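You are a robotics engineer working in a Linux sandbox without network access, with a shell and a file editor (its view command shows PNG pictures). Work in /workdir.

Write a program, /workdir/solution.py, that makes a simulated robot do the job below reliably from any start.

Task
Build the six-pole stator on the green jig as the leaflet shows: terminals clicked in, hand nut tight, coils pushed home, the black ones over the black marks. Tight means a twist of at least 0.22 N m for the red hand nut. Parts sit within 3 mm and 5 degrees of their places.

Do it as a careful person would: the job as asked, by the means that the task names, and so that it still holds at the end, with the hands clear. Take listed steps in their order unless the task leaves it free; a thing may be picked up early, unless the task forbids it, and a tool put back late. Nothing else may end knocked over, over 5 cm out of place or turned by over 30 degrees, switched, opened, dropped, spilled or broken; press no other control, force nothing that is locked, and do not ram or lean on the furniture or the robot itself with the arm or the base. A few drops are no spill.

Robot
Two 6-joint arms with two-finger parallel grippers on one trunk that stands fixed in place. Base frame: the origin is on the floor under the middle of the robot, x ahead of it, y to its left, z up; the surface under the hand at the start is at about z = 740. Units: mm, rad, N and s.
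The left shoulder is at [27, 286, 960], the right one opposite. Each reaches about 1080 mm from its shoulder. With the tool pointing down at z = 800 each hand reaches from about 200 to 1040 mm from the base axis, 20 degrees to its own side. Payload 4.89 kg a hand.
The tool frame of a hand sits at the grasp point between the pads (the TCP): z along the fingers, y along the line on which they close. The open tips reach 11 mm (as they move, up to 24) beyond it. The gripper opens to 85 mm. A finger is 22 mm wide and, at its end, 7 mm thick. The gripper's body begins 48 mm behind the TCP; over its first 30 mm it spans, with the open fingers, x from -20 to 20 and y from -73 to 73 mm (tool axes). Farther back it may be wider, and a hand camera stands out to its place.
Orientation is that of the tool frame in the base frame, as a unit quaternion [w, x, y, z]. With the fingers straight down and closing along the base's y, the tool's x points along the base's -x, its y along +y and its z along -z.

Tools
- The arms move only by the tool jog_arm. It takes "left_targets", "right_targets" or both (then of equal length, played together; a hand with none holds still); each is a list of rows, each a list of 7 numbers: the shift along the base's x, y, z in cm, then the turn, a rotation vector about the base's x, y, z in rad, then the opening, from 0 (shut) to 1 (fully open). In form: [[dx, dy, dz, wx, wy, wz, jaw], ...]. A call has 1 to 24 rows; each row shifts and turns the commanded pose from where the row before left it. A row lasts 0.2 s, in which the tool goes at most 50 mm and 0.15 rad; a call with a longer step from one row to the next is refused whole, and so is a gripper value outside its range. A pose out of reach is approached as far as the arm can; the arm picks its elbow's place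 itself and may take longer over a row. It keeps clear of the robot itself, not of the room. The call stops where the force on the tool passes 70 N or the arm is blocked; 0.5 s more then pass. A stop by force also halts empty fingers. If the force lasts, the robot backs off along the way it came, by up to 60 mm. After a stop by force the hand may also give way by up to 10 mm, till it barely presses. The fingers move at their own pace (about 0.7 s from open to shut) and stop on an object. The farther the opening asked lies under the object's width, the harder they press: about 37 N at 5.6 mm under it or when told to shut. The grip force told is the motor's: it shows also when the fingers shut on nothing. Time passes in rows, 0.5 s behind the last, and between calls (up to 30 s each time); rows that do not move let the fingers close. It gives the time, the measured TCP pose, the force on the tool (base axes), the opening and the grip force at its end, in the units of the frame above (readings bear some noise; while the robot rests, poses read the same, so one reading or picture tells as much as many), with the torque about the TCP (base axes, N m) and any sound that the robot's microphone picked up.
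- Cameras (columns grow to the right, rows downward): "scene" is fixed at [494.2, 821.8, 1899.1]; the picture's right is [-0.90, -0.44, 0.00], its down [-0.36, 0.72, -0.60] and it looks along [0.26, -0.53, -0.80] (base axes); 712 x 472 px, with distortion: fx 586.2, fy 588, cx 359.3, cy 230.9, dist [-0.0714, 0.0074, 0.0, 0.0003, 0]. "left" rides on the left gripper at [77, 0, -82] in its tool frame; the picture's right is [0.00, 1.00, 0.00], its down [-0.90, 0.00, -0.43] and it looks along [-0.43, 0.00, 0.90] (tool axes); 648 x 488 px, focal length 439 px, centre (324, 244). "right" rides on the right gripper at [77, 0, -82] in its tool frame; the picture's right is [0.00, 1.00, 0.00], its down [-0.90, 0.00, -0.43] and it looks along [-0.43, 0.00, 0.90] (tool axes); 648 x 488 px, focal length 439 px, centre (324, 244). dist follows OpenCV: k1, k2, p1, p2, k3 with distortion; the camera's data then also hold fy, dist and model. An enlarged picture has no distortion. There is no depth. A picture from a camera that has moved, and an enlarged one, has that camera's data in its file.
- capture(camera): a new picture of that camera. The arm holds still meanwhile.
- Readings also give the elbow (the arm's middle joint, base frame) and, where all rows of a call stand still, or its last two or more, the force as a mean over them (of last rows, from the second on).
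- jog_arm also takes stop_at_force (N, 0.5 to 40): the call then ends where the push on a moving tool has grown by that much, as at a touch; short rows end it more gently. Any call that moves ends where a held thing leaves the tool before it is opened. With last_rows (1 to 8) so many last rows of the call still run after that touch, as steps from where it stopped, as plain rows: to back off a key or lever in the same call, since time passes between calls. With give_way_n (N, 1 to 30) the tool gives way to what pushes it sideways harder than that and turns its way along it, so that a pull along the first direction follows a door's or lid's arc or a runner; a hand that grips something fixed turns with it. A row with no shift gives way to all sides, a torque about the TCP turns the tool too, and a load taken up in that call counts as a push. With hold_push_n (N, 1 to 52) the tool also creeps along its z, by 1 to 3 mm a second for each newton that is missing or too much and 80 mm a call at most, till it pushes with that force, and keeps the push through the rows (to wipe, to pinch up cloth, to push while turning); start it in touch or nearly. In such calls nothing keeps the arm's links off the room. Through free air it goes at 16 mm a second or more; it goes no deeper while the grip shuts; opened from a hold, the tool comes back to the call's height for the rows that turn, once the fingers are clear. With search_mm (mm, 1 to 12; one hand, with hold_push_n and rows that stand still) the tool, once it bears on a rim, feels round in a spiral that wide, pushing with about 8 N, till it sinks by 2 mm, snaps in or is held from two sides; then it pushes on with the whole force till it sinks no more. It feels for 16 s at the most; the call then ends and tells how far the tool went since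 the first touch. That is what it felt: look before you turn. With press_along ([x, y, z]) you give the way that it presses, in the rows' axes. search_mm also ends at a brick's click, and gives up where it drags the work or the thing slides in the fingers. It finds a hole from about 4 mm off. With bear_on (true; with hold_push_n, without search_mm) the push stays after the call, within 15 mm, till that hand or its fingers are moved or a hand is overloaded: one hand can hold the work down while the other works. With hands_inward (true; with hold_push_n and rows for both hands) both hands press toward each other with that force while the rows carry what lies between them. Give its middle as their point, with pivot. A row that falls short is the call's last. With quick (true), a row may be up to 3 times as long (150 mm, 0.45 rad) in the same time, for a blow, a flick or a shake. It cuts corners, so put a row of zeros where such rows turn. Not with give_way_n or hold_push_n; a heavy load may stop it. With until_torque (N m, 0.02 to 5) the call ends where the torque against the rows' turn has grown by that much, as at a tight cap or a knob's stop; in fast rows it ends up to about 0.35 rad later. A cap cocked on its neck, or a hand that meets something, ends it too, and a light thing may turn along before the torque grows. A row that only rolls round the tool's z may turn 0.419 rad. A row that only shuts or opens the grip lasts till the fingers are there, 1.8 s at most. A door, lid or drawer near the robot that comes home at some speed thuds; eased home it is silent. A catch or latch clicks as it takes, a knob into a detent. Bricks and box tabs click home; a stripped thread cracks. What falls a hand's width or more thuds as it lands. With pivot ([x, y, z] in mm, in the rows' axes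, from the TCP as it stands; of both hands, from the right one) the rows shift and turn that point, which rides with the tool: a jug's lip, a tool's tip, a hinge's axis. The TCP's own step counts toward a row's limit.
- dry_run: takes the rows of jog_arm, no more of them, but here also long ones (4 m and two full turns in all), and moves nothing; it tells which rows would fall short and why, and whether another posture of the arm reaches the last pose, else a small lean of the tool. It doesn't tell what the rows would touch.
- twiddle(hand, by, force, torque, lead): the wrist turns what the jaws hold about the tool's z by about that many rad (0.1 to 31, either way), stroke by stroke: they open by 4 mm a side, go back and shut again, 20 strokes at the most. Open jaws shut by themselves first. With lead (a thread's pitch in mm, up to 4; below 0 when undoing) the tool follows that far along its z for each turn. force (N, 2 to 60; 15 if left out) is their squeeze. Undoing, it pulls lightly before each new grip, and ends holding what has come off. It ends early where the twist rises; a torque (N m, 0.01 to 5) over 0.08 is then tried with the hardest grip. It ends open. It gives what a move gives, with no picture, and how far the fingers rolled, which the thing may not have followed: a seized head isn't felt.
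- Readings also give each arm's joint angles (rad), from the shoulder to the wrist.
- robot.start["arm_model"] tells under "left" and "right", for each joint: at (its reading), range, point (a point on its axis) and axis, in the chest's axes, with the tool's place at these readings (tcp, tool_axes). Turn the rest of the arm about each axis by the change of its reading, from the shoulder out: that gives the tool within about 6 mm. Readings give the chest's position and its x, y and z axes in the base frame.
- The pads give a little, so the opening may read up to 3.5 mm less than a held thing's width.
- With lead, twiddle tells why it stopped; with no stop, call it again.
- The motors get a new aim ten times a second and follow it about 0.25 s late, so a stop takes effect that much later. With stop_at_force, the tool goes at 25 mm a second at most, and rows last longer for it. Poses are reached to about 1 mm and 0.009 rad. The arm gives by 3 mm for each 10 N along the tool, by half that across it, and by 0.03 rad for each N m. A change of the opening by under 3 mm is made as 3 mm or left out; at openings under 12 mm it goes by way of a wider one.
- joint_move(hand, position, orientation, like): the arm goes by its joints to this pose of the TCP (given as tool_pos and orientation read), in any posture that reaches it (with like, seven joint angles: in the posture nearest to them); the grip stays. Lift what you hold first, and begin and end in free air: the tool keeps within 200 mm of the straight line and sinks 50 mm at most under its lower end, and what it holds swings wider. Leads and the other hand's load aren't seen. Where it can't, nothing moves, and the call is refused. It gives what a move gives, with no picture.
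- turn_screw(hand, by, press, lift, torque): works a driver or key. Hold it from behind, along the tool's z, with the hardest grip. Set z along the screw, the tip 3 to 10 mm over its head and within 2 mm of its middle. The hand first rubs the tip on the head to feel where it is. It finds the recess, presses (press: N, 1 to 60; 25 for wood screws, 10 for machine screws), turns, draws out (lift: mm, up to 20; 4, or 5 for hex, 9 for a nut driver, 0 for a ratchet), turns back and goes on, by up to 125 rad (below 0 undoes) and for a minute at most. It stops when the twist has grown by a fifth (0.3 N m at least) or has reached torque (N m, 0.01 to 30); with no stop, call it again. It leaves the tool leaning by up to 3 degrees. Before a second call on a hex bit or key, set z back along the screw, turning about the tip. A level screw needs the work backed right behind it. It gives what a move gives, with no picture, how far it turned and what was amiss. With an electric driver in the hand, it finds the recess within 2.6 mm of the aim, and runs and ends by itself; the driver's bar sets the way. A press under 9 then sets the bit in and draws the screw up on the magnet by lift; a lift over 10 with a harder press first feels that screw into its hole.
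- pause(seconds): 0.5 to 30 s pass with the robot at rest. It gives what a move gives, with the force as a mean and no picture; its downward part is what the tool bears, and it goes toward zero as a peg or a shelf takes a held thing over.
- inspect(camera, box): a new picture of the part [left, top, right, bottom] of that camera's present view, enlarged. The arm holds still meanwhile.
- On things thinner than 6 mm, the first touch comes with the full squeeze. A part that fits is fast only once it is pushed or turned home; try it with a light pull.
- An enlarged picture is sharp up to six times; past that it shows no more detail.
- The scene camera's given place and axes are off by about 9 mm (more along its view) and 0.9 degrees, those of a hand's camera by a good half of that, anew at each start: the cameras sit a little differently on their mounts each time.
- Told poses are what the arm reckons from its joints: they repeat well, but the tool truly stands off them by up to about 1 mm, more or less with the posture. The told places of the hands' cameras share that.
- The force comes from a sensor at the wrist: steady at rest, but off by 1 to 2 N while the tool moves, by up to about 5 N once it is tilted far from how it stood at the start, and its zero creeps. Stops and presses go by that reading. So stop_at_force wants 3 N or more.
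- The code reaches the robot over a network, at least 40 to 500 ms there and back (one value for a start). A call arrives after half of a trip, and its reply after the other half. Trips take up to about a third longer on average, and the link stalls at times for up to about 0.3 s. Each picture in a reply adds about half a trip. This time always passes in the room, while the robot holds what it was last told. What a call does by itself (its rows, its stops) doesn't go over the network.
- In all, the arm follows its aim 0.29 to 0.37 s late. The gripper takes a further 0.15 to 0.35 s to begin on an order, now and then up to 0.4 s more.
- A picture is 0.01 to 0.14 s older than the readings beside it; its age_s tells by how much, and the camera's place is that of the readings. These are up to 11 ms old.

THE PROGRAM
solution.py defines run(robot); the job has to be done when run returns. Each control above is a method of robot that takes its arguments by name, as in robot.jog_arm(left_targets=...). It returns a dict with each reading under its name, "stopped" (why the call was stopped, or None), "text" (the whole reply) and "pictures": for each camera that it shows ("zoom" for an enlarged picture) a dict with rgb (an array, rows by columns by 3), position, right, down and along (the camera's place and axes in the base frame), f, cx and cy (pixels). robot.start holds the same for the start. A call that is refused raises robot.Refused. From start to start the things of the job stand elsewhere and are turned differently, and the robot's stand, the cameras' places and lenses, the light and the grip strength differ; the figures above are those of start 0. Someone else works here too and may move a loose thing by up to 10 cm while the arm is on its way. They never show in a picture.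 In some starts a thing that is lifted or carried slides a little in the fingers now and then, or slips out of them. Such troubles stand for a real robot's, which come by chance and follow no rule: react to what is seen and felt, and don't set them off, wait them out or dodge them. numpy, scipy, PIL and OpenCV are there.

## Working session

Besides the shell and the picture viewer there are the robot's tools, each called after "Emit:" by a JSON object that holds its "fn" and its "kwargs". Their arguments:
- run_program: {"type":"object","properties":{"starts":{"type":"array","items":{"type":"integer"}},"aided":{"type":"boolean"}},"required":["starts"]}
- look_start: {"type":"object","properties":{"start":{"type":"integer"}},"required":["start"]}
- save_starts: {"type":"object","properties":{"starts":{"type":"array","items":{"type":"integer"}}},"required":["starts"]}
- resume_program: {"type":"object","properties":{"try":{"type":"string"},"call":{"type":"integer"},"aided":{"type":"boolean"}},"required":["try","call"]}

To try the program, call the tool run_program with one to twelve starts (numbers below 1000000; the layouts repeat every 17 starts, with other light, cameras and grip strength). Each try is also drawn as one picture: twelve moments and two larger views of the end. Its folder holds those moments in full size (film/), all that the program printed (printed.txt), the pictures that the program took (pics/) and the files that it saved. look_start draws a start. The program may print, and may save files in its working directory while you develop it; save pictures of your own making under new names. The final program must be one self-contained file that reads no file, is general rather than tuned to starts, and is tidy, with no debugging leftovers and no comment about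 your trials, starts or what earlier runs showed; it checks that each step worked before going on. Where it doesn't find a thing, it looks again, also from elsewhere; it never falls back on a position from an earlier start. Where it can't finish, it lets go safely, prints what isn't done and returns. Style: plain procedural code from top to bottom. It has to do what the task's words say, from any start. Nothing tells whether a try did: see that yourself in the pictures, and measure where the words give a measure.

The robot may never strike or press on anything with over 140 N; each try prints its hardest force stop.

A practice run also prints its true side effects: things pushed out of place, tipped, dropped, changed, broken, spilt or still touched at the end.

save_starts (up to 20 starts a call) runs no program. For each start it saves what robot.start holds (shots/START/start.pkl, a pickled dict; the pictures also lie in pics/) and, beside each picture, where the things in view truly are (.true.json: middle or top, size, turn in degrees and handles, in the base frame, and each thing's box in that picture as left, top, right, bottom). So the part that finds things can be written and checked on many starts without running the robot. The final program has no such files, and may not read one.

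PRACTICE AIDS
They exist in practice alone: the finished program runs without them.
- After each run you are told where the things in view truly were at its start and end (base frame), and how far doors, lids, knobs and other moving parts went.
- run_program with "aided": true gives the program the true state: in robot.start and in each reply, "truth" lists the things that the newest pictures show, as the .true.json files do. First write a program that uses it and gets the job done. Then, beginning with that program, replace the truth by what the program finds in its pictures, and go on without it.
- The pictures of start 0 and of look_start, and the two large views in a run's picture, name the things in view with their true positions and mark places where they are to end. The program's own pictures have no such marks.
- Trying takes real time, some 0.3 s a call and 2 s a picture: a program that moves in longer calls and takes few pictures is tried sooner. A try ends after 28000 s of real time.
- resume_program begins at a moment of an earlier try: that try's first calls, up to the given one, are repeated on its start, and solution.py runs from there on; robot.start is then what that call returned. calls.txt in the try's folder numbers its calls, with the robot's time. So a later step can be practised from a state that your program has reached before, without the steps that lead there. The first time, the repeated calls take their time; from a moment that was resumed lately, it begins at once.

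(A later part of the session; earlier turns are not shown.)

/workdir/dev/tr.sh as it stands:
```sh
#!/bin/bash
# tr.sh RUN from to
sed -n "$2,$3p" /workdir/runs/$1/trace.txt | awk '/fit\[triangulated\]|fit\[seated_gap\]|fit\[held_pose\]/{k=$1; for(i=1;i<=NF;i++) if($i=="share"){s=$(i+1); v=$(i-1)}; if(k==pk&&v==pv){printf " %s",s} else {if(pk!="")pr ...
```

Emit:
{"fn": "run_program", "kwargs": {"starts": [51,65,44,57,60,61,62,63,64,66], "aided": true}}

```text
start 51: the program ran to its end; ended at 1879 s after 685 calls; force stops 0; side effects: none; picture: runs/036_start51/film.png
truly, at the start (base frame, mm): lamination pack middle [790.0, 285.0, 756.0], turned -78.0 degrees; lamination pack middle [820.0, 430.0, 756.0], turned -110.0 degrees; lamination pack middle [940.0, 345.0, 756.0], turned -82.0 degrees; copper rivet middle [923.0, 127.0, 752.0], turned 12.0 degrees; copper rivet middle [985.0, 36.0, 752.0], turned 134.0 degrees; copper rivet middle [732.0, 189.0, 752.0], turned 177.0 degrees; copper coil middle [795.0, -59.0, 754.0], turned -180.0 degrees; copper coil middle [715.0, 68.0, 754.0], turned 167.0 degrees; black coil middle [718.0, -260.0, 754.0], turned -88.0 degrees; copper coil middle [884.0, 235.0, 754.0], turned -149.0 degrees; copper coil middle [807.0, -168.0, 754.0], turned 84.0 degrees; black coil middle [1032.0, -149.0, 754.0], turned 109.0 degrees; terminal plate middle [855.0, -260.0, 757.0], turned -75.0 degrees; clamp collar middle [847.0, -7.0, 750.0], turned 55.0 degrees; brass terminal middle [705.0, -144.0, 744.0], turned -64.0 degrees; brass terminal middle [799.0, -121.0, 744.0], turned 44.0 degrees
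truly, at the end (base frame, mm): lamination pack middle [820.0, 100.0, 787.0], turned -90.0 degrees; lamination pack middle [820.0, 100.0, 782.0], turned -90.0 degrees; lamination pack middle [820.0, 100.0, 791.0], turned -90.0 degrees; copper rivet middle [809.0, 118.0, 786.0], turned -32.0 degrees; copper rivet middle [809.0, 82.0, 786.0], turned -155.0 degrees; copper coil middle [787.0, 118.0, 786.0], turned 150.0 degrees; copper coil middle [853.0, 81.0, 786.0], turned 150.0 degrees; black coil middle [820.0, 138.0, 786.0], turned -90.0 degrees; copper coil middle [786.0, 81.0, 786.0], turned -150.0 degrees; copper coil middle [853.0, 118.0, 786.0], turned 30.0 degrees; black coil middle [820.0, 61.0, 786.0], turned 90.0 degrees; terminal plate middle [820.0, 100.0, 797.0], turned -91.0 degrees; clamp collar middle [820.0, 100.0, 810.0], turned 85.0 degrees; brass terminal middle [830.0, 81.0, 804.0], turned 150.0 degrees; brass terminal middle [798.0, 100.0, 804.0], turned 97.0 degrees; brass terminal middle [831.0, 118.0, 804.0], turned 167.0 degrees
The stator is built.

start 65: the program ran to its end; ended at 1784 s after 622 calls; force stops 0; side effects: none; picture: runs/036_start65/film.png
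truly, at the start (base frame, mm): lamination pack middle [640.0, 235.0, 756.0], turned -78.0 degrees; lamination pack middle [670.0, 380.0, 756.0], turned -110.0 degrees; lamination pack middle [790.0, 295.0, 756.0], turned -82.0 degrees; copper rivet middle [810.0, 121.0, 757.0], turned -46.0 degrees; copper rivet middle [757.0, 178.0, 752.0], turned -60.0 degrees; copper rivet middle [849.0, -127.0, 752.0], turned 131.0 degrees; copper coil middle [677.0, -227.0, 754.0], turned -140.0 degrees; copper coil middle [615.0, -86.0, 754.0], turned 108.0 degrees; black coil middle [685.0, -106.0, 754.0], turned -159.0 degrees; copper coil middle [545.0, 96.0, 754.0], turned 15.0 degrees; copper coil middle [626.0, -217.0, 754.0], turned 77.0 degrees; black coil middle [595.0, -291.0, 754.0], turned -16.0 degrees; terminal plate middle [705.0, -310.0, 757.0], turned -75.0 degrees; clamp collar middle [574.0, -348.0, 750.0], turned 163.0 degrees; brass terminal middle [604.0, -401.0, 744.0], turned -1.0 degrees; brass terminal middle [635.0, 133.0, 744.0], turned 175.0 degrees
truly, at the end (base frame, mm): lamination pack middle [670.0, 50.0, 787.0], turned -90.0 degrees; lamination pack middle [670.0, 50.0, 782.0], turned -90.0 degrees; lamination pack middle [670.0, 50.0, 791.0], turned -90.0 degrees; copper rivet middle [660.0, 69.0, 786.0], turned -82.0 degrees; copper rivet middle [660.0, 32.0, 786.0], turned -10.0 degrees; copper coil middle [637.0, 69.0, 786.0], turned 150.0 degrees; copper coil middle [704.0, 31.0, 786.0], turned 150.0 degrees; black coil middle [670.0, 12.0, 786.0], turned 90.0 degrees; copper coil middle [637.0, 31.0, 786.0], turned 30.0 degrees; copper coil middle [704.0, 69.0, 786.0], turned -150.0 degrees; black coil middle [670.0, 88.0,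 786.0], turned -90.0 degrees; terminal plate middle [670.0, 50.0, 797.0], turned -90.0 degrees; clamp collar middle [670.0, 50.0, 810.0], turned -153.0 degrees; brass terminal middle [648.0, 50.0, 804.0], turned -74.0 degrees; brass terminal middle [681.0, 69.0, 804.0], turned -149.0 degrees; red hand nut middle [670.0, 50.0, 830.0], turned -146.0 degrees
The stator is built.

start 44: the program ran to its end; ended at 1356 s after 479 calls; force stops 0; side effects: none; picture: runs/036_start44/film.png
truly, at the start (base frame, mm): lamination pack middle [790.0, 335.0, 756.0], turned -78.0 degrees; lamination pack middle [820.0, 480.0, 756.0], turned -110.0 degrees; lamination pack middle [940.0, 395.0, 756.0], turned -82.0 degrees; copper rivet middle [709.0, 279.0, 752.0], turned -64.0 degrees; copper rivet middle [899.0, 167.0, 752.0], turned -108.0 degrees; copper rivet middle [860.0, -107.0, 752.0], turned -22.0 degrees; copper coil middle [859.0, 10.0, 754.0], turned -3.0 degrees; copper coil middle [637.0, 168.0, 754.0], turned -111.0 degrees; black coil middle [942.0, -248.0, 754.0], turned -14.0 degrees; copper coil middle [676.0, 51.0, 754.0], turned 43.0 degrees; copper coil middle [699.0, 128.0, 754.0], turned -70.0 degrees; black coil middle [923.0, 77.0, 754.0], turned -26.0 degrees; terminal plate middle [855.0, -210.0, 757.0], turned -75.0 degrees; clamp collar middle [674.0, -92.0, 750.0], turned -105.0 degrees; brass terminal middle [905.0, 252.0, 744.0], turned -161.0 degrees; brass terminal middle [987.0, 55.0, 744.0], turned 83.0 degrees
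truly, at the end (base frame, mm): lamination pack middle [820.0, 149.0, 791.0], turned -90.0 degrees; lamination pack middle [820.0, 150.0, 782.0], turned -90.0 degrees; lamination pack middle [820.0, 150.0, 787.0], turned -90.0 degrees; copper rivet middle [809.0, 131.0, 786.0], turned -24.0 degrees; copper rivet middle [809.0, 168.0, 786.0], turned -150.0 degrees; copper rivet middle [841.0, 150.0, 786.0], turned -133.0 degrees; copper coil middle [859.0, 10.0, 754.0], turned -3.0 degrees; copper coil middle [637.0, 168.0, 754.0], turned -111.0 degrees; black coil middle [942.0, -248.0, 754.0], turned -14.0 degrees; copper coil middle [676.0, 51.0, 754.0], turned 43.0 degrees; copper coil middle [699.0, 128.0, 754.0], turned -70.0 degrees; black coil middle [923.0, 77.0, 754.0], turned -26.0 degrees; terminal plate middle [602.0, -70.0, 743.0], turned -61.0 degrees; clamp collar middle [674.0, -92.0, 750.0], turned -105.0 degrees; brass terminal middle [905.0, 252.0, 744.0], turned -161.0 degrees; brass terminal middle [987.0, 55.0, 744.0], turned 83.0 degrees
Not done: 1 x plate not fitted; 3 x terminal not fitted; 1 x collar not fitted; 1 x nut not fitted; 2 x black coil not fitted; 4 x copper coil not fitted

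start 57: the program ran to its end; ended at 1883 s after 680 calls; force stops 0; side effects: none; picture: runs/036_start57/film.png
truly, at the start (base frame, mm): lamination pack middle [740.0, 185.0, 756.0], turned -78.0 degrees; lamination pack middle [770.0, 330.0, 756.0], turned -110.0 degrees; lamination pack middle [890.0, 245.0, 756.0], turned -82.0 degrees; copper rivet middle [702.0, -211.0, 752.0], turned 39.0 degrees; copper rivet middle [844.0, 106.0, 752.0], turned 48.0 degrees; copper rivet middle [932.0, 163.0, 752.0], turned -130.0 degrees; copper coil middle [877.0, -349.0, 754.0], turned -117.0 degrees; copper coil middle [977.0, -246.0, 754.0], turned 74.0 degrees; black coil middle [695.0, -335.0, 754.0], turned -147.0 degrees; copper coil middle [568.0, 61.0, 754.0], turned 139.0 degrees; copper coil middle [915.0, -9.0, 754.0], turned -173.0 degrees; black coil middle [904.0, -71.0, 754.0], turned 100.0 degrees; terminal plate middle [805.0, -360.0, 757.0], turned -75.0 degrees; clamp collar middle [788.0, -129.0, 750.0], turned -78.0 degrees; brass terminal middle [984.0, -332.0, 744.0], turned -172.0 degrees; brass terminal middle [877.0, 4.0, 744.0], turned 64.0 degrees
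truly, at the end (base frame, mm): lamination pack middle [770.0, -1.0, 787.0], turned -90.0 degrees; lamination pack middle [770.0, -1.0, 782.0], turned -90.0 degrees; lamination pack middle [770.0, -1.0, 791.0], turned -90.0 degrees; copper rivet middle [759.0, 18.0, 786.0], turned -8.0 degrees; copper rivet middle [759.0, -19.0, 786.0], turned 81.0 degrees; copper rivet middle [791.0, 0.0, 786.0], turned -132.0 degrees; copper coil middle [803.0, 19.0, 786.0], turned -150.0 degrees; copper coil middle [737.0, -19.0, 786.0], turned 30.0 degrees; black coil middle [770.0, -39.0, 786.0], turned -90.0 degrees; copper coil middle [803.0, -20.0, 786.0], turned 150.0 degrees; copper coil middle [737.0, 18.0, 786.0], turned 150.0 degrees; black coil middle [770.0, 38.0, 786.0], turned -90.0 degrees; terminal plate middle [770.0, 0.0, 797.0], turned -89.0 degrees; clamp collar middle [769.0, 0.0, 810.0], turned -76.0 degrees; brass terminal middle [780.0, 18.0, 804.0], turned -141.0 degrees; brass terminal middle [781.0, -19.0, 804.0], turned -167.0 degrees
The stator is built.

start 60: the program ran to its end; ended at 1520 s after 616 calls; force stops 0; side effects: none; picture: runs/036_start60/film.png
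truly, at the start (base frame, mm): lamination pack middle [590.0, 335.0, 756.0], turned -78.0 degrees; lamination pack middle [620.0, 480.0, 756.0], turned -110.0 degrees; lamination pack middle [740.0, 395.0, 756.0], turned -82.0 degrees; copper rivet middle [510.0, 201.0, 752.0], turned -119.0 degrees; copper rivet middle [608.0, -80.0, 752.0], turned -144.0 degrees; copper rivet middle [813.0, 14.0, 752.0], turned -175.0 degrees; copper coil middle [507.0, -88.0, 754.0], turned 113.0 degrees; copper coil middle [738.0, -166.0, 754.0], turned -93.0 degrees; black coil middle [799.0, -47.0, 754.0], turned 8.0 degrees; copper coil middle [708.0, 292.0, 754.0], turned -70.0 degrees; copper coil middle [717.0, -326.0, 754.0], turned -105.0 degrees; black coil middle [616.0, 18.0, 754.0], turned 33.0 degrees; terminal plate middle [655.0, -210.0, 757.0], turned -75.0 degrees; clamp collar middle [454.0, -159.0, 750.0], turned 56.0 degrees; brass terminal middle [631.0, -39.0, 744.0], turned 83.0 degrees; brass terminal middle [475.0, 125.0, 744.0], turned -170.0 degrees
truly, at the end (base frame, mm): lamination pack middle [620.0, 150.0, 787.0], turned -90.0 degrees; lamination pack middle [620.0, 150.0, 782.0], turned -90.0 degrees; lamination pack middle [620.0, 150.0, 791.0], turned -90.0 degrees; copper rivet middle [609.0, 168.0, 786.0], turned -125.0 degrees; copper rivet middle [609.0, 132.0, 786.0], turned -137.0 degrees; copper coil middle [587.0, 131.0, 786.0], turned -150.0 degrees; copper coil middle [653.0, 131.0, 786.0], turned -30.0 degrees; black coil middle [620.0, 188.0, 786.0], turned -90.0 degrees; copper coil middle [587.0, 169.0, 786.0], turned -30.0 degrees; copper coil middle [653.0, 169.0, 786.0], turned -150.0 degrees; black coil middle [620.0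, 112.0, 786.0], turned -90.0 degrees; terminal plate middle [620.0, 150.0, 797.0], turned -90.0 degrees; clamp collar middle [620.0, 150.0, 810.0], turned 88.0 degrees; brass terminal middle [598.0, 150.0, 804.0], turned 165.0 degrees; brass terminal middle [631.0, 131.0, 804.0], turned 153.0 degrees; red hand nut middle [620.0, 150.0, 830.0], turned -144.0 degrees
The stator is built.

start 61: the program ran to its end; ended at 2065 s after 707 calls; force stops 0; side effects: none; picture: runs/036_start61/film.png
truly, at the start (base frame, mm): lamination pack middle [790.0, 335.0, 756.0], turned -78.0 degrees; lamination pack middle [820.0, 480.0, 756.0], turned -110.0 degrees; lamination pack middle [940.0, 395.0, 756.0], turned -82.0 degrees; copper rivet middle [709.0, 279.0, 752.0], turned -64.0 degrees; copper rivet middle [899.0, 167.0, 752.0], turned -108.0 degrees; copper rivet middle [860.0, -107.0, 752.0], turned -22.0 degrees; copper coil middle [859.0, 10.0, 754.0], turned -3.0 degrees; copper coil middle [637.0, 168.0, 754.0], turned -111.0 degrees; black coil middle [942.0, -248.0, 754.0], turned -14.0 degrees; copper coil middle [676.0, 51.0, 754.0], turned 43.0 degrees; copper coil middle [699.0, 128.0, 754.0], turned -70.0 degrees; black coil middle [923.0, 77.0, 754.0], turned -26.0 degrees; terminal plate middle [855.0, -210.0, 757.0], turned -75.0 degrees; clamp collar middle [674.0, -92.0, 750.0], turned -105.0 degrees; brass terminal middle [905.0, 252.0, 744.0], turned -161.0 degrees; brass terminal middle [987.0, 55.0, 744.0], turned 83.0 degrees
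truly, at the end (base frame, mm): lamination pack middle [820.0, 150.0, 787.0], turned -90.0 degrees; lamination pack middle [820.0, 150.0, 782.0], turned -90.0 degrees; lamination pack middle [820.0, 150.0, 791.0], turned -90.0 degrees; copper rivet middle [810.0, 168.0, 786.0], turned -103.0 degrees; copper rivet middle [810.0, 132.0, 786.0], turned -84.0 degrees; copper coil middle [854.0, 131.0, 786.0], turned -30.0 degrees; copper coil middle [787.0, 131.0, 786.0], turned -150.0 degrees; black coil middle [821.0, 188.0, 786.0], turned -90.0 degrees; copper coil middle [854.0, 168.0, 786.0], turned 30.0 degrees; copper coil middle [787.0, 169.0, 786.0], turned -30.0 degrees; black coil middle [820.0, 111.0, 786.0], turned -90.0 degrees; terminal plate middle [820.0, 150.0, 797.0], turned -91.0 degrees; clamp collar middle [821.0, 150.0, 810.0], turned -92.0 degrees; brass terminal middle [799.0, 150.0, 804.0], turned 90.0 degrees; brass terminal middle [831.0, 131.0, 804.0], turned 138.0 degrees; red hand nut middle [820.0, 150.0, 830.0], turned -83.0 degrees
The stator is built.

start 62: the program ran to its end; ended at 1847 s after 635 calls; force stops 0; side effects: none; picture: runs/036_start62/film.png
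truly, at the start (base frame, mm): lamination pack middle [690.0, 385.0, 756.0], turned -78.0 degrees; lamination pack middle [720.0, 530.0, 756.0], turned -110.0 degrees; lamination pack middle [840.0, 445.0, 756.0], turned -82.0 degrees; copper rivet middle [604.0, 390.0, 752.0], turned -93.0 degrees; copper rivet middle [915.0, 122.0, 752.0], turned -93.0 degrees; copper rivet middle [917.0, 81.0, 752.0], turned 152.0 degrees; copper coil middle [757.0, 71.0, 754.0], turned -173.0 degrees; copper coil middle [886.0, -86.0, 754.0], turned -47.0 degrees; black coil middle [654.0, 20.0, 754.0], turned -101.0 degrees; copper coil middle [589.0, 200.0, 754.0], turned -120.0 degrees; copper coil middle [803.0, 350.0, 754.0], turned -47.0 degrees; black coil middle [639.0, -104.0, 754.0], turned 90.0 degrees; terminal plate middle [755.0, -160.0, 757.0], turned -75.0 degrees; clamp collar middle [767.0, -82.0, 750.0], turned 91.0 degrees; brass terminal middle [721.0, -36.0, 744.0], turned 30.0 degrees; brass terminal middle [818.0, -94.0, 744.0], turned -173.0 degrees
truly, at the end (base frame, mm): lamination pack middle [720.0, 200.0, 791.0], turned -90.0 degrees; lamination pack middle [720.0, 200.0, 787.0], turned -90.0 degrees; lamination pack middle [720.0, 200.0, 782.0], turned -90.0 degrees; copper rivet middle [709.0, 218.0, 786.0], turned -129.0 degrees; copper rivet middle [709.0, 181.0, 786.0], turned -24.0 degrees; copper coil middle [687.0, 219.0, 786.0], turned 150.0 degrees; copper coil middle [753.0, 181.0, 786.0], turned 150.0 degrees; black coil middle [720.0, 162.0, 786.0], turned -90.0 degrees; copper coil middle [753.0, 219.0, 786.0], turned -150.0 degrees; copper coil middle [687.0, 181.0, 786.0], turned 30.0 degrees; black coil middle [720.0,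 238.0, 786.0], turned 90.0 degrees; terminal plate middle [720.0, 200.0, 797.0], turned -90.0 degrees; clamp collar middle [720.0, 200.0, 810.0], turned 111.0 degrees; brass terminal middle [698.0, 200.0, 804.0], turned 174.0 degrees; red hand nut middle [720.0, 200.0, 830.0], turned 36.0 degrees; magnet cage middle [720.0, -550.0, 753.0], turned -90.0 degrees
The stator is built.

start 63: the program ran to its end; ended at 1855 s after 650 calls; force stops 0; side effects: none; picture: runs/036_start63/film.png
truly, at the start (base frame, mm): lamination pack middle [740.0, 285.0, 756.0], turned -78.0 degrees; lamination pack middle [770.0, 430.0, 756.0], turned -110.0 degrees; lamination pack middle [890.0, 345.0, 756.0], turned -82.0 degrees; copper rivet middle [870.0, 201.0, 752.0], turned -28.0 degrees; copper rivet middle [852.0, 25.0, 752.0], turned -140.0 degrees; copper rivet middle [625.0, 73.0, 752.0], turned -40.0 degrees; copper coil middle [890.0, -239.0, 754.0], turned -30.0 degrees; copper coil middle [573.0, -21.0, 754.0], turned -65.0 degrees; black coil middle [774.0, -21.0, 754.0], turned -53.0 degrees; copper coil middle [906.0, -315.0, 754.0], turned 19.0 degrees; copper coil middle [827.0, -168.0, 754.0], turned 97.0 degrees; black coil middle [928.0, -174.0, 754.0], turned -94.0 degrees; terminal plate middle [805.0, -260.0, 757.0], turned -75.0 degrees; clamp collar middle [898.0, 38.0, 750.0], turned 51.0 degrees; brass terminal middle [850.0, -56.0, 749.0], turned -86.0 degrees; brass terminal middle [900.0, 104.0, 744.0], turned -83.0 degrees
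truly, at the end (base frame, mm): lamination pack middle [770.0, 99.0, 787.0], turned -90.0 degrees; lamination pack middle [770.0, 99.0, 782.0], turned -90.0 degrees; lamination pack middle [770.0, 99.0, 791.0], turned -90.0 degrees; copper rivet middle [759.0, 118.0, 786.0], turned -43.0 degrees; copper rivet middle [759.0, 81.0, 786.0], turned -94.0 degrees; copper rivet middle [791.0, 100.0, 786.0], turned -28.0 degrees; copper coil middle [803.0, 118.0, 786.0], turned 30.0 degrees; copper coil middle [737.0, 118.0, 786.0], turned -30.0 degrees; black coil middle [770.0, 137.0, 786.0], turned -90.0 degrees; copper coil middle [803.0, 80.0, 786.0], turned -30.0 degrees; copper coil middle [737.0, 81.0, 786.0], turned 30.0 degrees; black coil middle [771.0, 61.0, 786.0], turned -90.0 degrees; terminal plate middle [770.0, 100.0, 797.0], turned -89.0 degrees; clamp collar middle [770.0, 99.0, 810.0], turned 78.0 degrees; brass terminal middle [748.0, 99.0, 804.0], turned 177.0 degrees; brass terminal middle [781.0, 81.0, 804.0], turned 147.0 degrees
The stator is built.

start 64: the program ran to its end; ended at 1987 s after 727 calls; force stops 0; side effects: none; picture: runs/036_start64/film.png
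truly, at the start (base frame, mm): lamination pack middle [640.0, 235.0, 756.0], turned -78.0 degrees; lamination pack middle [670.0, 380.0, 756.0], turned -110.0 degrees; lamination pack middle [790.0, 295.0, 756.0], turned -82.0 degrees; copper rivet middle [914.0, 289.0, 752.0], turned -110.0 degrees; copper rivet middle [471.0, 13.0, 752.0], turned -85.0 degrees; copper rivet middle [615.0, -137.0, 752.0], turned 136.0 degrees; copper coil middle [764.0, 149.0, 754.0], turned 10.0 degrees; copper coil middle [555.0, 28.0, 754.0], turned 101.0 degrees; black coil middle [691.0, -102.0, 754.0], turned -133.0 degrees; copper coil middle [423.0, -217.0, 754.0], turned 151.0 degrees; copper coil middle [471.0, 120.0, 754.0], turned 157.0 degrees; black coil middle [823.0, -224.0, 754.0], turned -137.0 degrees; terminal plate middle [705.0, -310.0, 757.0], turned -75.0 degrees; clamp collar middle [792.0, 57.0, 750.0], turned 36.0 degrees; brass terminal middle [527.0, 68.0, 744.0], turned -172.0 degrees; brass terminal middle [835.0, -319.0, 744.0], turned 178.0 degrees
truly, at the end (base frame, mm): lamination pack middle [670.0, 50.0, 787.0], turned -89.0 degrees; lamination pack middle [670.0, 50.0, 782.0], turned -89.0 degrees; lamination pack middle [670.0, 50.0, 791.0], turned -90.0 degrees; copper rivet middle [659.0, 31.0, 786.0], turned -32.0 degrees; copper rivet middle [659.0, 68.0, 786.0], turned -67.0 degrees; copper coil middle [703.0, 69.0, 786.0], turned 30.0 degrees; copper coil middle [637.0, 31.0, 786.0], turned -150.0 degrees; black coil middle [670.0, 88.0, 786.0], turned 90.0 degrees; copper coil middle [637.0, 68.0, 786.0], turned -30.0 degrees; copper coil middle [703.0, 31.0, 786.0], turned 151.0 degrees; black coil middle [670.0, 11.0, 786.0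], turned -90.0 degrees; terminal plate middle [670.0, 50.0, 797.0], turned -90.0 degrees; clamp collar middle [670.0, 50.0, 810.0], turned 29.0 degrees; brass terminal middle [680.0, 31.0, 804.0], turned 153.0 degrees; brass terminal middle [648.0, 50.0, 804.0], turned 123.0 degrees; red hand nut middle [670.0, 50.0, 830.0], turned -84.0 degrees
The stator is built.

start 66: the program ran to its end; ended at 1049 s after 461 calls; force stops 0; side effects: none; picture: runs/036_start66/film.png
truly, at the start (base frame, mm): lamination pack middle [740.0, 335.0, 756.0], turned -78.0 degrees; lamination pack middle [770.0, 480.0, 756.0], turned -110.0 degrees; lamination pack middle [890.0, 395.0, 756.0], turned -82.0 degrees; copper rivet middle [878.0, 182.0, 752.0], turned -126.0 degrees; copper rivet middle [670.0, 163.0, 752.0], turned 136.0 degrees; copper rivet middle [908.0, 141.0, 752.0], turned -95.0 degrees; copper coil middle [744.0, -59.0, 754.0], turned -78.0 degrees; copper coil middle [598.0, -5.0, 754.0], turned -87.0 degrees; black coil middle [687.0, -112.0, 754.0], turned 137.0 degrees; copper coil middle [653.0, 12.0, 754.0], turned 160.0 degrees; copper coil middle [825.0, -284.0, 754.0], turned 96.0 degrees; black coil middle [886.0, -177.0, 754.0], turned 169.0 degrees; terminal plate middle [805.0, -210.0, 757.0], turned -75.0 degrees; clamp collar middle [899.0, 98.0, 750.0], turned -137.0 degrees; brass terminal middle [646.0, 119.0, 744.0], turned -89.0 degrees; brass terminal middle [636.0, 195.0, 744.0], turned -89.0 degrees
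truly, at the end (base frame, mm): lamination pack middle [771.0, 150.0, 791.0], turned -90.0 degrees; lamination pack middle [770.0, 150.0, 782.0], turned -90.0 degrees; lamination pack middle [770.0, 150.0, 787.0], turned -90.0 degrees; copper rivet middle [760.0, 132.0, 786.0], turned -109.0 degrees; copper rivet middle [760.0, 169.0, 786.0], turned 98.0 degrees; copper rivet middle [792.0, 150.0, 786.0], turned -137.0 degrees; copper coil middle [744.0, -59.0, 754.0], turned -78.0 degrees; copper coil middle [598.0, -5.0, 754.0], turned -87.0 degrees; black coil middle [687.0, -112.0, 754.0], turned 137.0 degrees; copper coil middle [653.0, 12.0, 754.0], turned 160.0 degrees; copper coil middle [825.0, -284.0, 754.0], turned 96.0 degrees; black coil middle [886.0, -177.0, 754.0], turned 169.0 degrees; terminal plate middle [793.0, -160.0, 743.0], turned -140.0 degrees; clamp collar middle [899.0, 98.0, 750.0], turned -137.0 degrees; brass terminal middle [646.0, 119.0, 744.0], turned -89.0 degrees; brass terminal middle [636.0, 195.0, 744.0], turned -89.0 degrees
Not done: 1 x plate not fitted; 3 x terminal not fitted; 1 x collar not fitted; 1 x nut not fitted; 2 x black coil not fitted; 4 x copper coil not fitted
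```

```bash
cd /workdir; python3 dev/sum.py runs/036_start*/ | grep -v "stops so far" | grep -v "build pl/" | cut -c1-170
```

```text
== runs/036_start44/ Not done: 1 x plate not fitted; 3 x terminal not fitted; 1 x collar not fitted; 1 x nut not fitted; 2 x black coil not fitted; 4 x copper coil not fi
 L324 [6:plate] < pick_up False cpu0
 L325 [6:plate] > search plate [610.08  -0.74 743.43] t=631.0 call=231
 L327 [6:plate] < examine None cpu5
 L329 [6:plate] < examine None cpu5
 L333 [6:plate] < examine None cpu6
 L334 [6:plate] < stray_on_work None cpu16
 L335 [6:plate] < search None cpu41
 L336 [6:plate] > search plate t=757.6 call=269
 L340 [6:plate] < examine None cpu6
 L341 [6:plate] < stray_on_work None cpu18
 L343 [6:plate] < examine None cpu6
 L345 [6:plate] < examine None cpu7
 L347 [6:plate] < examine None cpu4
 L348 [6:plate] < search None cpu91
 L349 [6:plate] > search plate t=1057.9 call=373
 L353 [6:plate] < examine None cpu6
 L354 [6:plate] < stray_on_work None cpu15
 L356 [6:plate] < examine None cpu4
 L358 [6:plate] < examine None cpu6
 L360 [6:plate] < examine None cpu6
 L361 [6:plate] < search None cpu80
 L362 [6:plate] < do_step False cpu221
== runs/036_start51/ The stator is built.
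 L447 [7:terminal] < seated_gap (1.44, 0.00) cpu0
 L600 [9:terminal] < pick_up False cpu0
 L601 [9:terminal] > search terminal [ 797.24 -122.04  745.69] t=892.4 call=357
== runs/036_start57/ The stator is built.
 L333 [7:terminal] ! plan <terminal [878.3   4.3 745.6] up[1. 0. 0.] s1.00 rise-0.01> rel [107.   5. -36.] shift pl/0238.pkl
== runs/036_start60/ The stator is built.
 L887 [17:copper coil] < pick_up False cpu0
 L888 [17:copper coil] > search copper coil [507.72 -87.33 755.82] t=1437.0 call=575
== runs/036_start61/ The stator is built.
 L401 [7:terminal] < seated_gap (1.60, 0.01) cpu0
 L600 [9:terminal] < seated_gap (1.43, 0.00) cpu0
== runs/036_start62/ The stator is built.
 L394 [7:terminal] < seated_gap (1.50, 0.01) cpu0
 L485 [8:terminal] < seated_gap (1.28, 0.01) cpu0
== runs/036_start63/ The stator is built.
 L828 [14:copper coil] < slide_in False cpu0
== runs/036_start64/ The stator is built.
 L54 [0:pack] #72 jog_arm left pos[670.4, 50.2, 822.0] open 54.3 row 18 left: the held thing left the tool
 L57 [0:pack] < slide_in False cpu0
 L65 [0:pack] < seated_gap None cpu0
 L72 [0:pack] < seated_gap None cpu0
 L80 [0:pack] < seated_gap None cpu0
 L87 [0:pack] < seated_gap None cpu0
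 L88 [0:pack] < finish False cpu1
 L89 [0:pack] > search pack [669.46  50.94 802.43] t=213.9 call=85
 L97 [0:pack] < stray_on_work <pack [670.7  56.8 797. ] up[ 0.53 -0.22  0.82] s1.00 rise0.00> cpu70
 L109 [0:pack] #103 jog_arm left pos[670.6, 50.2, 900.0] open 54.3 row 8 left: the held thing left the tool
 L112 [0:pack] < slide_in False cpu0
 L120 [0:pack] < seated_gap None cpu0
 L127 [0:pack] < seated_gap None cpu0
 L135 [0:pack] < seated_gap None cpu0
 L142 [0:pack] < seated_gap None cpu0
 L143 [0:pack] < finish False cpu2
 L144 [0:pack] > search pack [669.28  50.54 880.51] t=321.2 call=116
 L152 [0:pack] < stray_on_work <pack [673.4  46.9 797.4] up[-0.18 -0.53  0.83] s1.00 rise0.00> cpu70
 L763 [10:collar] < examine None cpu3
 L1073 [16:copper coil] #634 jog_arm left pos[422.4, -216.8, 805.1] open 16.4 row 7 left: the held thing left the tool
 L1076 [16:copper coil] < pick_up False cpu0
 L1077 [16:copper coil] > search copper coil [ 421.32 -215.84  785.42] t=1769.0 call=637
== runs/036_start65/ The stator is built.
 L493 [9:terminal] ! plan <terminal [634.9 131.9 745.1] up[ 1. -0.  0.] s1.00 rise-0.15> rel [-35.  83. -36.] shift pl/0320.pkl
== runs/036_start66/ Not done: 1 x plate not fitted; 3 x terminal not fitted; 1 x collar not fitted; 1 x nut not fitted; 2 x black coil not fitted; 4 x copper coil not fi
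 L298 [6:plate] #215 jog_arm right pos[758.0, -154.1, 815.0] open 45.2 row 4 right: the held thing left the tool
 L301 [6:plate] > search plate [ 758.64 -154.63  796.15] t=485.5 call=216
 L303 [6:plate] < examine None cpu4
 L306 [6:plate] < stray_on_work None cpu1
 L308 [6:plate] < examine None cpu5
 L309 [6:plate] < search None cpu23
 L310 [6:plate] > search plate t=563.7 call=248
 L313 [6:plate] < stray_on_work None cpu1
 L315 [6:plate] < examine None cpu6
 L317 [6:plate] < examine None cpu6
 L319 [6:plate] < examine None cpu6
 L321 [6:plate] < examine None cpu6
 L322 [6:plate] < search None cpu74
 L323 [6:plate] > search plate t=795.4 call=350
 L326 [6:plate] < stray_on_work None cpu1
 L328 [6:plate] < examine None cpu6
 L330 [6:plate] < examine None cpu5
 L332 [6:plate] < examine None cpu5
 L334 [6:plate] < examine None cpu4
 L336 [6:plate] < examine None cpu5
 L337 [6:plate] < search None cpu78
 L338 [6:plate] < do_step False cpu179
```

```bash
cd /workdir && dev/tr.sh 036_start44 296 336 210; echo; dev/tr.sh 036_start66 285 312 210; ls runs/036_start44/ov | tail -30 | tr '\n' ' '; ls runs/036_start66/ov | tail -30 | tr '\n' ' '
```

```text
  #217 right {} pos[854.5, -210.2, 776.7] F[0.0, 0.2, 0.2] open 55.2 g21.4  
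  #218 right {'sf': 15.0} pos[854.3, -210.2, 806.0] F[-0.5, 0.4, -1.1] open 55.2 g21.8  
 < pick_up True cpu0
 > set_down <right w55.0 o68.0 c0.0 tilt0 tool[610.  -1. 762.] G[ 0.   0.  21.2]> t=596.0 call=218
   fit[held_pose] v90 0.88 0.88 0.88 0.88 0.88 0.88 0.88 0.88
   held v90 plate 0.88 slid [-0.1  0.   0.2] [ 0.1 -0.   0.2]
  < true_grip [ 0.   -0.08 21.36] r[ 127.4 -127.    -0. ] cpu0
  #221 right {'sf': 4.0} pos[609.5, -0.5, 762.8] F[-0.4, 0.3, 0.0] open 55.2 g21.8 stop=stopped in row 17 (right hand): the force on the tool changed by as much as was asked
  #222 right {} pos[609.6, -0.5, 762.8] F[0.0, 0.5, -0.4] open 68.0 g0.0  
 < set_down None cpu1
 > examine <plate [610.3  -0.8 744.2] up[0. 0. 1.] s1.01 rise0.00> t=609.4 call=223
   fit[triangulated] v93 0.94 0.94 0.94 0.86 0.65
 < examine <plate [610.1  -0.7 743.4] up[ 0. -0.  1.] s1.00 rise0.46> cpu3
 < best_move (<left w55.0 o68.0 c0.0 tilt0 tool[610.  -1. 762.] G[ 0.   0.  21.2]>, <left w55.0 o68.0 c1.0 tilt0 tool[820. 149. 815.] G[ 0.   0.  21.2]>) cpu1
 > pick_up <plate [610.1  -0.7 743.4] up[ 0. -0.  1.] s1.00 rise0.46> <left w55.0 o68.0 c0.0 tilt0 tool[610.  -1. 762.] G[ 0.   0.  21.2]> t=624.2 call=229
 < pick_up False cpu0
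 > search plate [610.08  -0.74 743.43] t=631.0 call=231
  > examine <plate [599.1 -70.9 757.4] up[-0. -0.  1.] s0.46 rise0.00> t=654.6 call=238
  < examine None cpu5
  > examine <plate [585.5 -63.3 757.4] up[0. 0. 1.] s0.38 rise0.00> t=673.6 call=244
  < examine None cpu5
  > stray_on_work plate t=687.0 call=249
   strays 104 [array([-142., -145.,   40.])]
   > examine <plate [677.9   4.6 820. ] up[0.86 0.13 0.49] s0.00 rise0.00> t=706.9 call=255
   < examine None cpu6
  < stray_on_work None cpu16
 < search None cpu41
 > search plate t=757.6 call=269

  < best_move (<right w55.0 o68.0 c0.0 tilt0 tool[ 805. -212.  776.] G[ 0.   0.  21.2]>, <right w55.0 o68.0 c0.0 tilt0 tool[561.  89. 763.] G[ 0.   0.  21.2]>) cpu0
 < best_shift (<right w55.0 o68.0 c0.0 tilt0 tool[ 805. -212.  776.] G[ 0.   0.  21.2]>, <right w55.0 o68.0 c0.0 tilt0 tool[561.  89. 763.] G[ 0.   0.  21.2]>) cpu0
 > pick_up <plate [ 805.1 -211.5  757.8] up[ 0. -0.  1.] s1.00 rise0.20> <right w55.0 o68.0 c0.0 tilt0 tool[ 805. -212.  776.] G[ 0.   0.  21.2]> t=467.8 call=209
  #212 right {'sf': 5.0} pos[804.5, -211.0, 776.2] F[0.4, 0.0, -0.2] open 68.0 g0.0  
  #213 right {} pos[804.6, -211.1, 776.7] F[0.5, 0.4, 1.3] open 55.3 g33.8  
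  #214 right {'sf': 15.0} pos[804.6, -211.2, 805.8] F[0.7, 0.0, -0.6] open 55.3 g33.8  
 < pick_up True cpu0
 > set_down <right w55.0 o68.0 c0.0 tilt0 tool[561.  89. 763.] G[ 0.   0.  21.2]> t=482.2 call=214
  #215 right {} pos[758.0, -154.1, 815.0] F[0.6, 0.4, -0.1] open 45.2 g0.0 stop=stopped in row 4 (right hand): the held thing left the tool
  #216 pause right {'seconds': 1.0} pos[758.1, -153.9, 815.0] F[0.6, -0.2, 0.3] open 45.2 g0.0  
 < set_down None cpu0
 > search plate [ 758.64 -154.63  796.15] t=485.5 call=216
  > examine <plate [ 774.  -154.3  757.7] up[-0.  0.  1.] s0.51 rise0.00> t=500.7 call=222
  < examine None cpu4
  > stray_on_work plate t=510.6 call=227
   strays 96 []
  < stray_on_work None cpu1
  > examine <plate [ 792.1 -166.7  757.7] up[-0.  0.  1.] s0.54 rise0.00> t=555.1 call=243
  < examine None cpu5
 < search None cpu23
 > search plate t=563.7 call=248
  > stray_on_work plate t=581.2 call=255
   strays 109 []
058.jpg 060.jpg 061.jpg 062.jpg 067.jpg 068.jpg 070.jpg 071.jpg 072.jpg 077.jpg 078.jpg 080.jpg 081.jpg 082.jpg 087.jpg 088.jpg 090.jpg 092.jpg 093.jpg 099.jpg 102.jpg 108.jpg 121.jpg 132.jpg 147.jpg 162.jpg 172.jpg 183.jpg 198.jpg 213.jpg 051.jpg 052.jpg 057.jpg 058.jpg 060.jpg 061.jpg 062.jpg 067.jpg 068.jpg 070.jpg 071.jpg 072.jpg 077.jpg 078.jpg 080.jpg 081.jpg 082.jpg 087.jpg 088.jpg 094.jpg 104.jpg 116.jpg 137.jpg 147.jpg 152.jpg 167.jpg 187.jpg 198.jpg 203.jpg 208.jpg 
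```

```bash
cd /workdir && sed -n 1,330p src/f_find.py
```

```text
# ----------------------------------------------------------------------------
# Finding the fixtures and the loose parts. A part is a dict of kind and pose.
# ----------------------------------------------------------------------------

# How far to either side of the jig this job's things are looked for, and the spots about it that are looked at first.
WORKPLACE = 670.0
OVERVIEW = [(x * side, y) for y, side in ((300, 1), (70, -1), (-150, 1), (-370, -1)) for x in (-125, 125)]


def middle_of(part):
    return place(part["T"], MIDDLES[part["kind"]])


def beside_jig(x, y):
    """The point of the table that lies this far from the jig's middle."""
    return np.r_[cell["jig"][:2, 3] + (x, y), cell["table"]]


def jig_slabs():
    return moved_slabs(JIG["slabs"], cell["jig"])


def add_fixture(shape, T):
    cell["fixtures"] += moved_slabs(shape["slabs"], T)


def top_of(piece):
    return place(inverse(piece["back"]), piece["high"])[2]


def ground_under(point):
    """The point of the table, or of a low fixture on it, that lies under this one."""
    tops = [top_of(piece) for piece in cell["fixtures"]
            if outline_distance(piece, *place(piece["back"], point)[:2]) < 0]
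    return np.r_[point[:2], max([cell["table"]] + [top for top in tops if top < cell["table"] + PEDESTAL_HEIGHT + 1])]


def covered(view, slabs, point, margin=1.0):
    """Whether the line of sight through the point, down to the table, meets one of the slabs."""
    end = point_at(view, project(view, point)[0], cell["table"])
    return hidden(slabs, end[None], eye_of(view), margin)[0]


def find_wall(views):
    """Adds the wall where, going ahead from the jig, the table's colour gives way to its dull green."""
    points = np.mgrid[150:600:5, -600:600:20, 0:1].reshape(3, -1).T + beside_jig(0, 0)
    votes = np.zeros(len(points))
    for view in views:
        pixels = project(view, points)[0]
        shown = in_frame(view, pixels) & ~hidden(cell["fixtures"] + view["fingers"], points, eye_of(view), 10)
        red, green, blue = table_relative(view)[tuple(pixels[shown].astype(int).T[::-1])].T
        votes[shown] += np.where((green > 1.08 * red) & (green < 0.75), 1, -1)
    behind = np.cumsum(votes[::-1])[::-1]
    if behind.max() > 50:
        add_fixture(WALL, pose(np.r_[points[behind.argmax(), 0], cell["jig"][1, 3], cell["table"]]))


def find_fixtures(views):
    """Adds the jig, the leaflet, the racks and the wall to the things to keep clear of."""
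    add_fixture(JIG, cell["jig"])
    level, flat = pose((0, 0, cell["table"])), (8, 8, 0.5, 0.001, 0.001, 0.05)
    leaflets = []
    for view in views:
        red, green, blue = table_relative(view).transpose(2, 0, 1)
        for point, area in blobs(view, (green > 1.35 * red) & (green > 1.1 * blue), cell["table"] + 44):
            if 600 < area < 5000 and not covered(view, cell["fixtures"], point):
                facing = shifted(level, point * [1, 1, 0]) @ spin(math.atan2(point[1], point[0]))
                guesses = [facing @ spin(a * DEG) @ pose((-22, y, 0)) for a in range(-36, 37, 4) for y in (121, -40)]
                leaflets += seek(view, LEAFLET, guesses, 30, 2.5)[:1]
    leaflets.sort(key=lambda result: -result[0])
    T, share = best_of(fit(views, LEAFLET, T, flat, (8, 5, 3, 2), most=200) for _, T in leaflets[:4])
    if share > 0.35:
        add_fixture(LEAFLET, T)
    racks = [(score, T, view) for view in views
             for score, T in sweep(view, RACK, [level @ spin(a * DEG) for a in range(0, 180, 10)], 3.0, 2)[:6]]
    for _, T, view in sorted(racks, key=lambda result: -result[0])[:14]:
        if not covered(view, cell["fixtures"], T[:3, 3]):
            T, share = fit(views, RACK, T, flat, (4, 3, 2, 1.2), cell["fixtures"], most=200)
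            if share > 0.45:
                add_fixture(RACK, T)
    find_wall(views)


def rest_poses(kind, at, step):
    return [resting(kind, up, a * DEG, at) for up, period in RESTS[kind] for a in np.arange(0, max(period, 1), step)]


def colour_patches(view):
    """For each coloured kind, its pixels and the least and most area that it shows."""
    red, green, blue = table_relative(view).transpose(2, 0, 1)
    hue = (green - blue) / np.maximum(red - blue, 1e-3)
    warm = (red > 1.35 * blue) & (red > 0.2) & (red > green)
    grey = cv2.resize(green, None, fx=0.25, fy=0.25, interpolation=cv2.INTER_AREA)
    around = cv2.resize(cv2.medianBlur(np.clip(100 * grey, 0, 255).astype(np.uint8), 25), green.shape[::-1]) / 100
    copper = warm & (hue > 0.26) & (hue < 0.52)
    return [("plate", warm & (hue > 0.1) & (hue < 0.36) & (red < 2.5 * blue), 600, 2200),
            ("nut", warm & (hue < 0.14), 300, 1600),
            ("copper coil", copper & (red > 2.7 * blue), 70, 900),
            ("black coil", (green < 0.5 * around) & (red < 1.2 * blue) & (green < 1.15 * blue), 130, 1100),
            ("terminal", warm & (hue > 0.52) & (hue < 0.85) & (red > 1.5 * blue), 50, 230),
            ("rivet", copper, 45, 200)]


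def coil_kind(view, T):
    """Tells a coil's kind by the colour of its winding; None if that doesn't show."""
    spots = np.array([(x, 12.7 * y + 6 * z * s, 13.9 * z + 6 * y * s) for x in (-5, 0, 5) for s in (-1, 0, 1)
                      for y, z in ((1, 0), (-1, 0), (0, 1), (0, -1))])
    pixels = project(view, place(T, spots))[0]
    shown = in_frame(view, pixels) & ~hidden(slabs_of([dict(kind="black coil", T=T)]) + view["fingers"],
                                             place(T, spots), eye_of(view))
    red, green, blue = table_relative(view)[tuple(np.round(pixels[shown]).astype(int).T[::-1])].T
    if np.sum(red > 1.8 * blue) > max(2, 0.3 * len(red)):
        return "copper coil"
    return "black coil" if np.sum((green < 0.6) & (red < 1.3 * blue)) > max(3, 0.6 * len(red)) else None


def parts_in(view, kinds, rigour=1.0):
    """The loose parts of these kinds that a whole view shows, roughly placed. With less rigour, poor fits count too."""
    found = []
    cover = [piece for piece in cell["fixtures"] if top_of(piece) > cell["table"] + 25] + slabs_of(cell["built"])
    cover += moved_slabs(MARKS, cell["jig"])

    def is_free(point, margin=1.0):
        return (abs(point[1] - cell["jig"][1, 3]) < WORKPLACE and in_frame(view, project(view, point)[0], 12)
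                and not covered(view, cover + view["fingers"], point, margin))

    def weigh(kind, guesses, least):
        spread, reach = (3, 3, 0.5, 0.01, 0.01, 0.1), (SIZES[kind] / 10 + 0.5, 1.5, 1.0)
        T, share = best_of(fit([view], SHAPES[kind], T, spread, reach, cover, most=200) for T in guesses)
        kind = coil_kind(view, T) if share > rigour * least and "coil" in kind else kind
        if share > rigour * least and kind:
            found.append(dict(kind=kind, T=T, share=share))
            cover.extend(slabs_of(found[-1:]))

    def sweep_for(kind, up, height, grain, least):
        yaws = range(0, 60, 6) if kind == "pack" else range(0, 1 if up is Z else 180, 10)
        guesses = [resting(kind, up, a * DEG, (cell["table"] + height) * Z) for a in yaws]
        for score, T in sweep(view, SHAPES[kind], guesses, grain, 4)[:12]:
            if score > 0.1 and is_free(place(T, MIDDLES[kind]), 15):
                weigh(kind, [T], least)

    for part in cell["parts"]:
        if is_free(middle_of(part)):
            weigh(part["kind"], [part["T"]], 0.75)
    for height in (PEDESTAL_HEIGHT, 0) if "pack" in kinds else ():
        sweep_for("pack", Z, height, 3.0, 0.6)
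    for kind, mask, least, most in colour_patches(view):
        for point, area in blobs(view, mask, cell["table"] + 14):
            if kind in kinds and least < area < most and is_free(point, 15 if kind == "plate" else 1):
                at = np.r_[point[:2], cell["table"] + PEDESTAL_HEIGHT] if kind == "plate" else ground_under(point)
                span, grain = 0.5 * SIZES[kind] + 8, max(0.9, SIZES[kind] / 16)
                results = seek(view, SHAPES[kind], rest_poses(kind, at, 15), span, grain)
                weigh(kind, [T for _, T in results[:3]], 0.68 if kind == "black coil" else 0.55)
    for up in (Z, X) if "collar" in kinds else ():
        sweep_for("collar", up, 0, 1.5, 0.5 if up is Z else 0.65)
    return found


def overlap(a, b):
    if math.dist(middle_of(a)[:2], middle_of(b)[:2]) < max(9, 0.55 * SIZES[a["kind"]], 0.55 * SIZES[b["kind"]]):
        return True
    return clearance(slabs_of([a]), place(b["T"], POINTS[b["kind"]][::5]), 1.0) < -2.0


def merit(part):
    """A large shape that fits is surer than a small one."""
    return part["share"] + 0.2 * math.log(SIZES[part["kind"]])


def notice(view, kinds):
    """Enters what the view shows in the list of loose parts, and comes to doubt what it should show but doesn't."""
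    seen = parts_in(view, kinds)
    for part in list(seen):
        rivals = [old for old in cell["parts"] if overlap(old, part)]
        if all(merit(part) > merit(old) - 0.15 * (old["kind"] == part["kind"]) for old in rivals):
            forget(*rivals)
            cell["parts"].append(part)
        seen += [old for old in rivals if old["kind"] == part["kind"]]
    for old in list(cell["parts"]):
        if not any(old is part for part in seen) and in_plain_sight(view, middle_of(old), SIZES[old["kind"]]):
            old["share"] -= 0.2
            if old["share"] < 0.35:
                forget(old)


def in_plain_sight(view, point, size):
    pixel, depth = project(view, point)
    return (depth < 450 and in_frame(view, pixel, 20 + size * view["f"] / depth)
            and not covered(view, view["fingers"], point, 10))


def forget(*parts):
    cell["parts"] = [part for part in cell["parts"] if not any(part is gone for gone in parts)]


def survey():
    """Looks over the table about the jig and lists the fixtures and the loose parts."""
    views = [view_from_above(beside_jig(*spot)) for spot in OVERVIEW]
    views = [view for view in views if view]
    find_fixtures(views)
    while views:
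        notice(views.pop(0), SHAPES)
    for part in cell["parts"]:
        if part["kind"] in ("pack", "plate"):
            add_fixture(PEDESTAL, pose(np.r_[part["T"][:2, 3], cell["table"]]))


# ----------------------------------------------------------------------------
# Close looks.
# ----------------------------------------------------------------------------

def keyed(views, kind, T):
    """Of the turns that look alike, the one that has the keyway where the views show it."""
    if kind not in ("pack", "plate"):
        return T
    top = pose((0, 0, POINTS[kind][:, 2].max()))
    turns = [T @ spin(a * DEG) for a in range(0, 360, RESTS[kind][0][1])]
    return max(turns, key=lambda P: fit(views, KEYWAY, P @ top, [0.05] * 3 + [0.001] * 3, (0.3,))[1])


def work_slabs():
    return jig_slabs() + slabs_of(cell["built"])


def cover_slabs():
    """What may hide a loose part: the work and the loose parts that are fairly sure."""
    return work_slabs() + slabs_of([part for part in cell["parts"] if part["share"] > 0.7])


def plausible(kind, T):
    """Whether the part, at this pose, stays out of the table and the work; a terminal's pin may be stuck in them."""
    points, work = POINTS[kind][::3], work_slabs()
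    points = place(T, points[points[:, 2] >= 5] if kind == "terminal" else points)
    depth = -clearance(work, points, 1.0)
    return (points[:, 2].min() > cell["table"] - 4 and depth < 2.5
            and (depth < 0 or share_inside(work, place(T, BODIES[kind])) < 0.35))


def in_sight(part, eye):
    """The share of the part that the work doesn't hide from this eye."""
    points = POINTS[part["kind"]][::len(POINTS[part["kind"]]) // 100]
    return 1 - hidden(work_slabs(), place(part["T"], points) + Z, eye).mean()


def viewpoints(part, first=None):
    """Hands and poses from which the part shows well, best first; given a first one, those that add another side."""
    point, options = middle_of(part), []
    usual = "left" if part["kind"] != "terminal" and reachable("left", pose(point, DOWN), 0.96) else nearer_hand(point)
    for hand in first[:1] if first else HANDS:
        for lean in (0.0, 0.45):
            for swing in (0.0, 0.6, -0.6, 1.3, -1.3, 2.0, -2.0, 2.7, -2.7):
                T = viewing_pose(hand, point, 235, 0.0, lean, swing * (1 if hand == "left" else -1))
                if T is None:
                    continue
                eye = camera_pose(hand, T)[:3, 3]
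                worth = in_sight(part, eye) - 0.05 * abs(swing) - 0.1 * lean - 0.2 * (hand != usual)
                if first:
                    worth += 2 * min(0.53, np.linalg.norm(unit(eye - point) - unit(camera_pose(*first)[:3, 3] - point)))
                options.append((worth, hand, T))
    return [option[1:] for option in sorted(options, key=lambda option: -option[0])]


def go_to_view(part, first=None):
    """Takes a hand to a good viewpoint. Returns that, or None if it gets to none."""
    return next((option for option in viewpoints(part, first)[:3] if travel(*option, FULL_OPENING)), None)


def any_poses(kind, middle):
    """Poses about a middle for all ways in which the part can lie, propped up or not."""
    most = {"pack": 56, "plate": 60, "nut": 180, "rivet": 180, "terminal": 180}.get(kind, 90)
    step = {"pack": 8, "plate": 10}.get(kind, 15)
    period = 1 if kind in ("rivet", "terminal", "collar") else RESTS[kind][0][1]
    turns = [turn(tilt * DEG * heading(toward)) @ turn(yaw * DEG * Z) for tilt in range(0, most + 1, step)
             for toward in np.linspace(0, 2 * math.pi, 1 + round(300 / step * math.sin(tilt * DEG)), endpoint=False)
             for yaw in range(0, period, 6 if kind == "pack" else 15)]
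    return [pose(middle - R @ MIDDLES[kind], R) for R in turns]


def triangulated(views, kind, T, cover):
    """Fits the pose to the first view, slides it along the line of sight to where the second shows it, and fits both.

    The two cameras' told places disagree a little, so the second is shifted to agree with the first.
    """
    shape, reach = SHAPES[kind], (1.2, 0.7, 0.4, 0.3)
    sight = turn_between(Z, unit(place(T, MIDDLES[kind]) - eye_of(views[0])))
    T, share = fit(views[:1], shape, T, (2, 2, SIZES[kind] / 15, 0.07, 0.07, 0.1), (1.8, *reach), cover, sight, 300)
    if len(views) < 2 or share < 0.4:
        return T, share
    first, second = [unit(place(T, MIDDLES[kind]) - eye_of(view)) for view in views]
    across = unit(np.cross(first, second))
    axes = np.array([first, across, np.cross(first, across)]).T
    guesses = [P for P in (shifted(T, first * along) for along in range(-22, 23)) if plausible(kind, P)]
    guesses = [shifted(P, across * aside) for P in guesses for aside in (-1, 0, 1)]
    for _, P in seek(views[1], shape, guesses, 0.4, 0.6, cover, axes[:, 2])[:1] if guesses else ():
        P = fit(views[1:], shape, P, (3, 1, 0.01, 0.003, 0.003, 0.003), reach, cover, axes, 300)[0]
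        aside = across * ((P - T)[:3, 3] @ across)
        agreed = dict(views[1], T=shifted(views[1]["T"], -aside))
        return fit([views[0], agreed], shape, shifted(P, -aside), (2, 2, 2, 0.1, 0.1, 0.1), reach, cover)
    return T, 0.0


def pose_in(views, kind, guesses, cover, tries):
    """The pose near one of the guesses that best fits the views, and how well. The first guess is always tried."""
    results = seek(views[0], SHAPES[kind], guesses, 9, SIZES[kind] / 25, cover)
    fits = [triangulated(views, kind, T, cover) for T in guesses[:1] + [T for _, T in results[:tries]]]
    return best_of((T, share) for T, share in fits if plausible(kind, T))


def settled(kind, T):
    """The pose made to rest on the ground if it nearly does, and how much higher the part was seen."""
    middle = place(T, MIDDLES[kind])
    if kind in ("rivet", "terminal", "collar"):
        T = T @ spin(math.atan2(T[2, 1], T[2, 0]))
    for up, _ in RESTS[kind]:
        if T[2, :3] @ up > math.cos(4 * DEG):
            R = turn_between(T[:3, :3] @ up, Z) @ T[:3, :3]
            T = pose(middle - R @ MIDDLES[kind], R)
    rise = place(T, POINTS[kind])[:, 2].min() - ground_under(middle)[2]
    return (shifted(T, -rise * Z), rise) if -4.0 < rise < 2.0 else (T, 0.0)


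def examine(part):
    """Looks at a part from two sides. Returns it with its true pose, or None if it isn't there."""
    kind, point, guesses = part["kind"], middle_of(part), [part["T"]]
    first = go_to_view(part)
    if first is None:
        forget(part)
        return None
```

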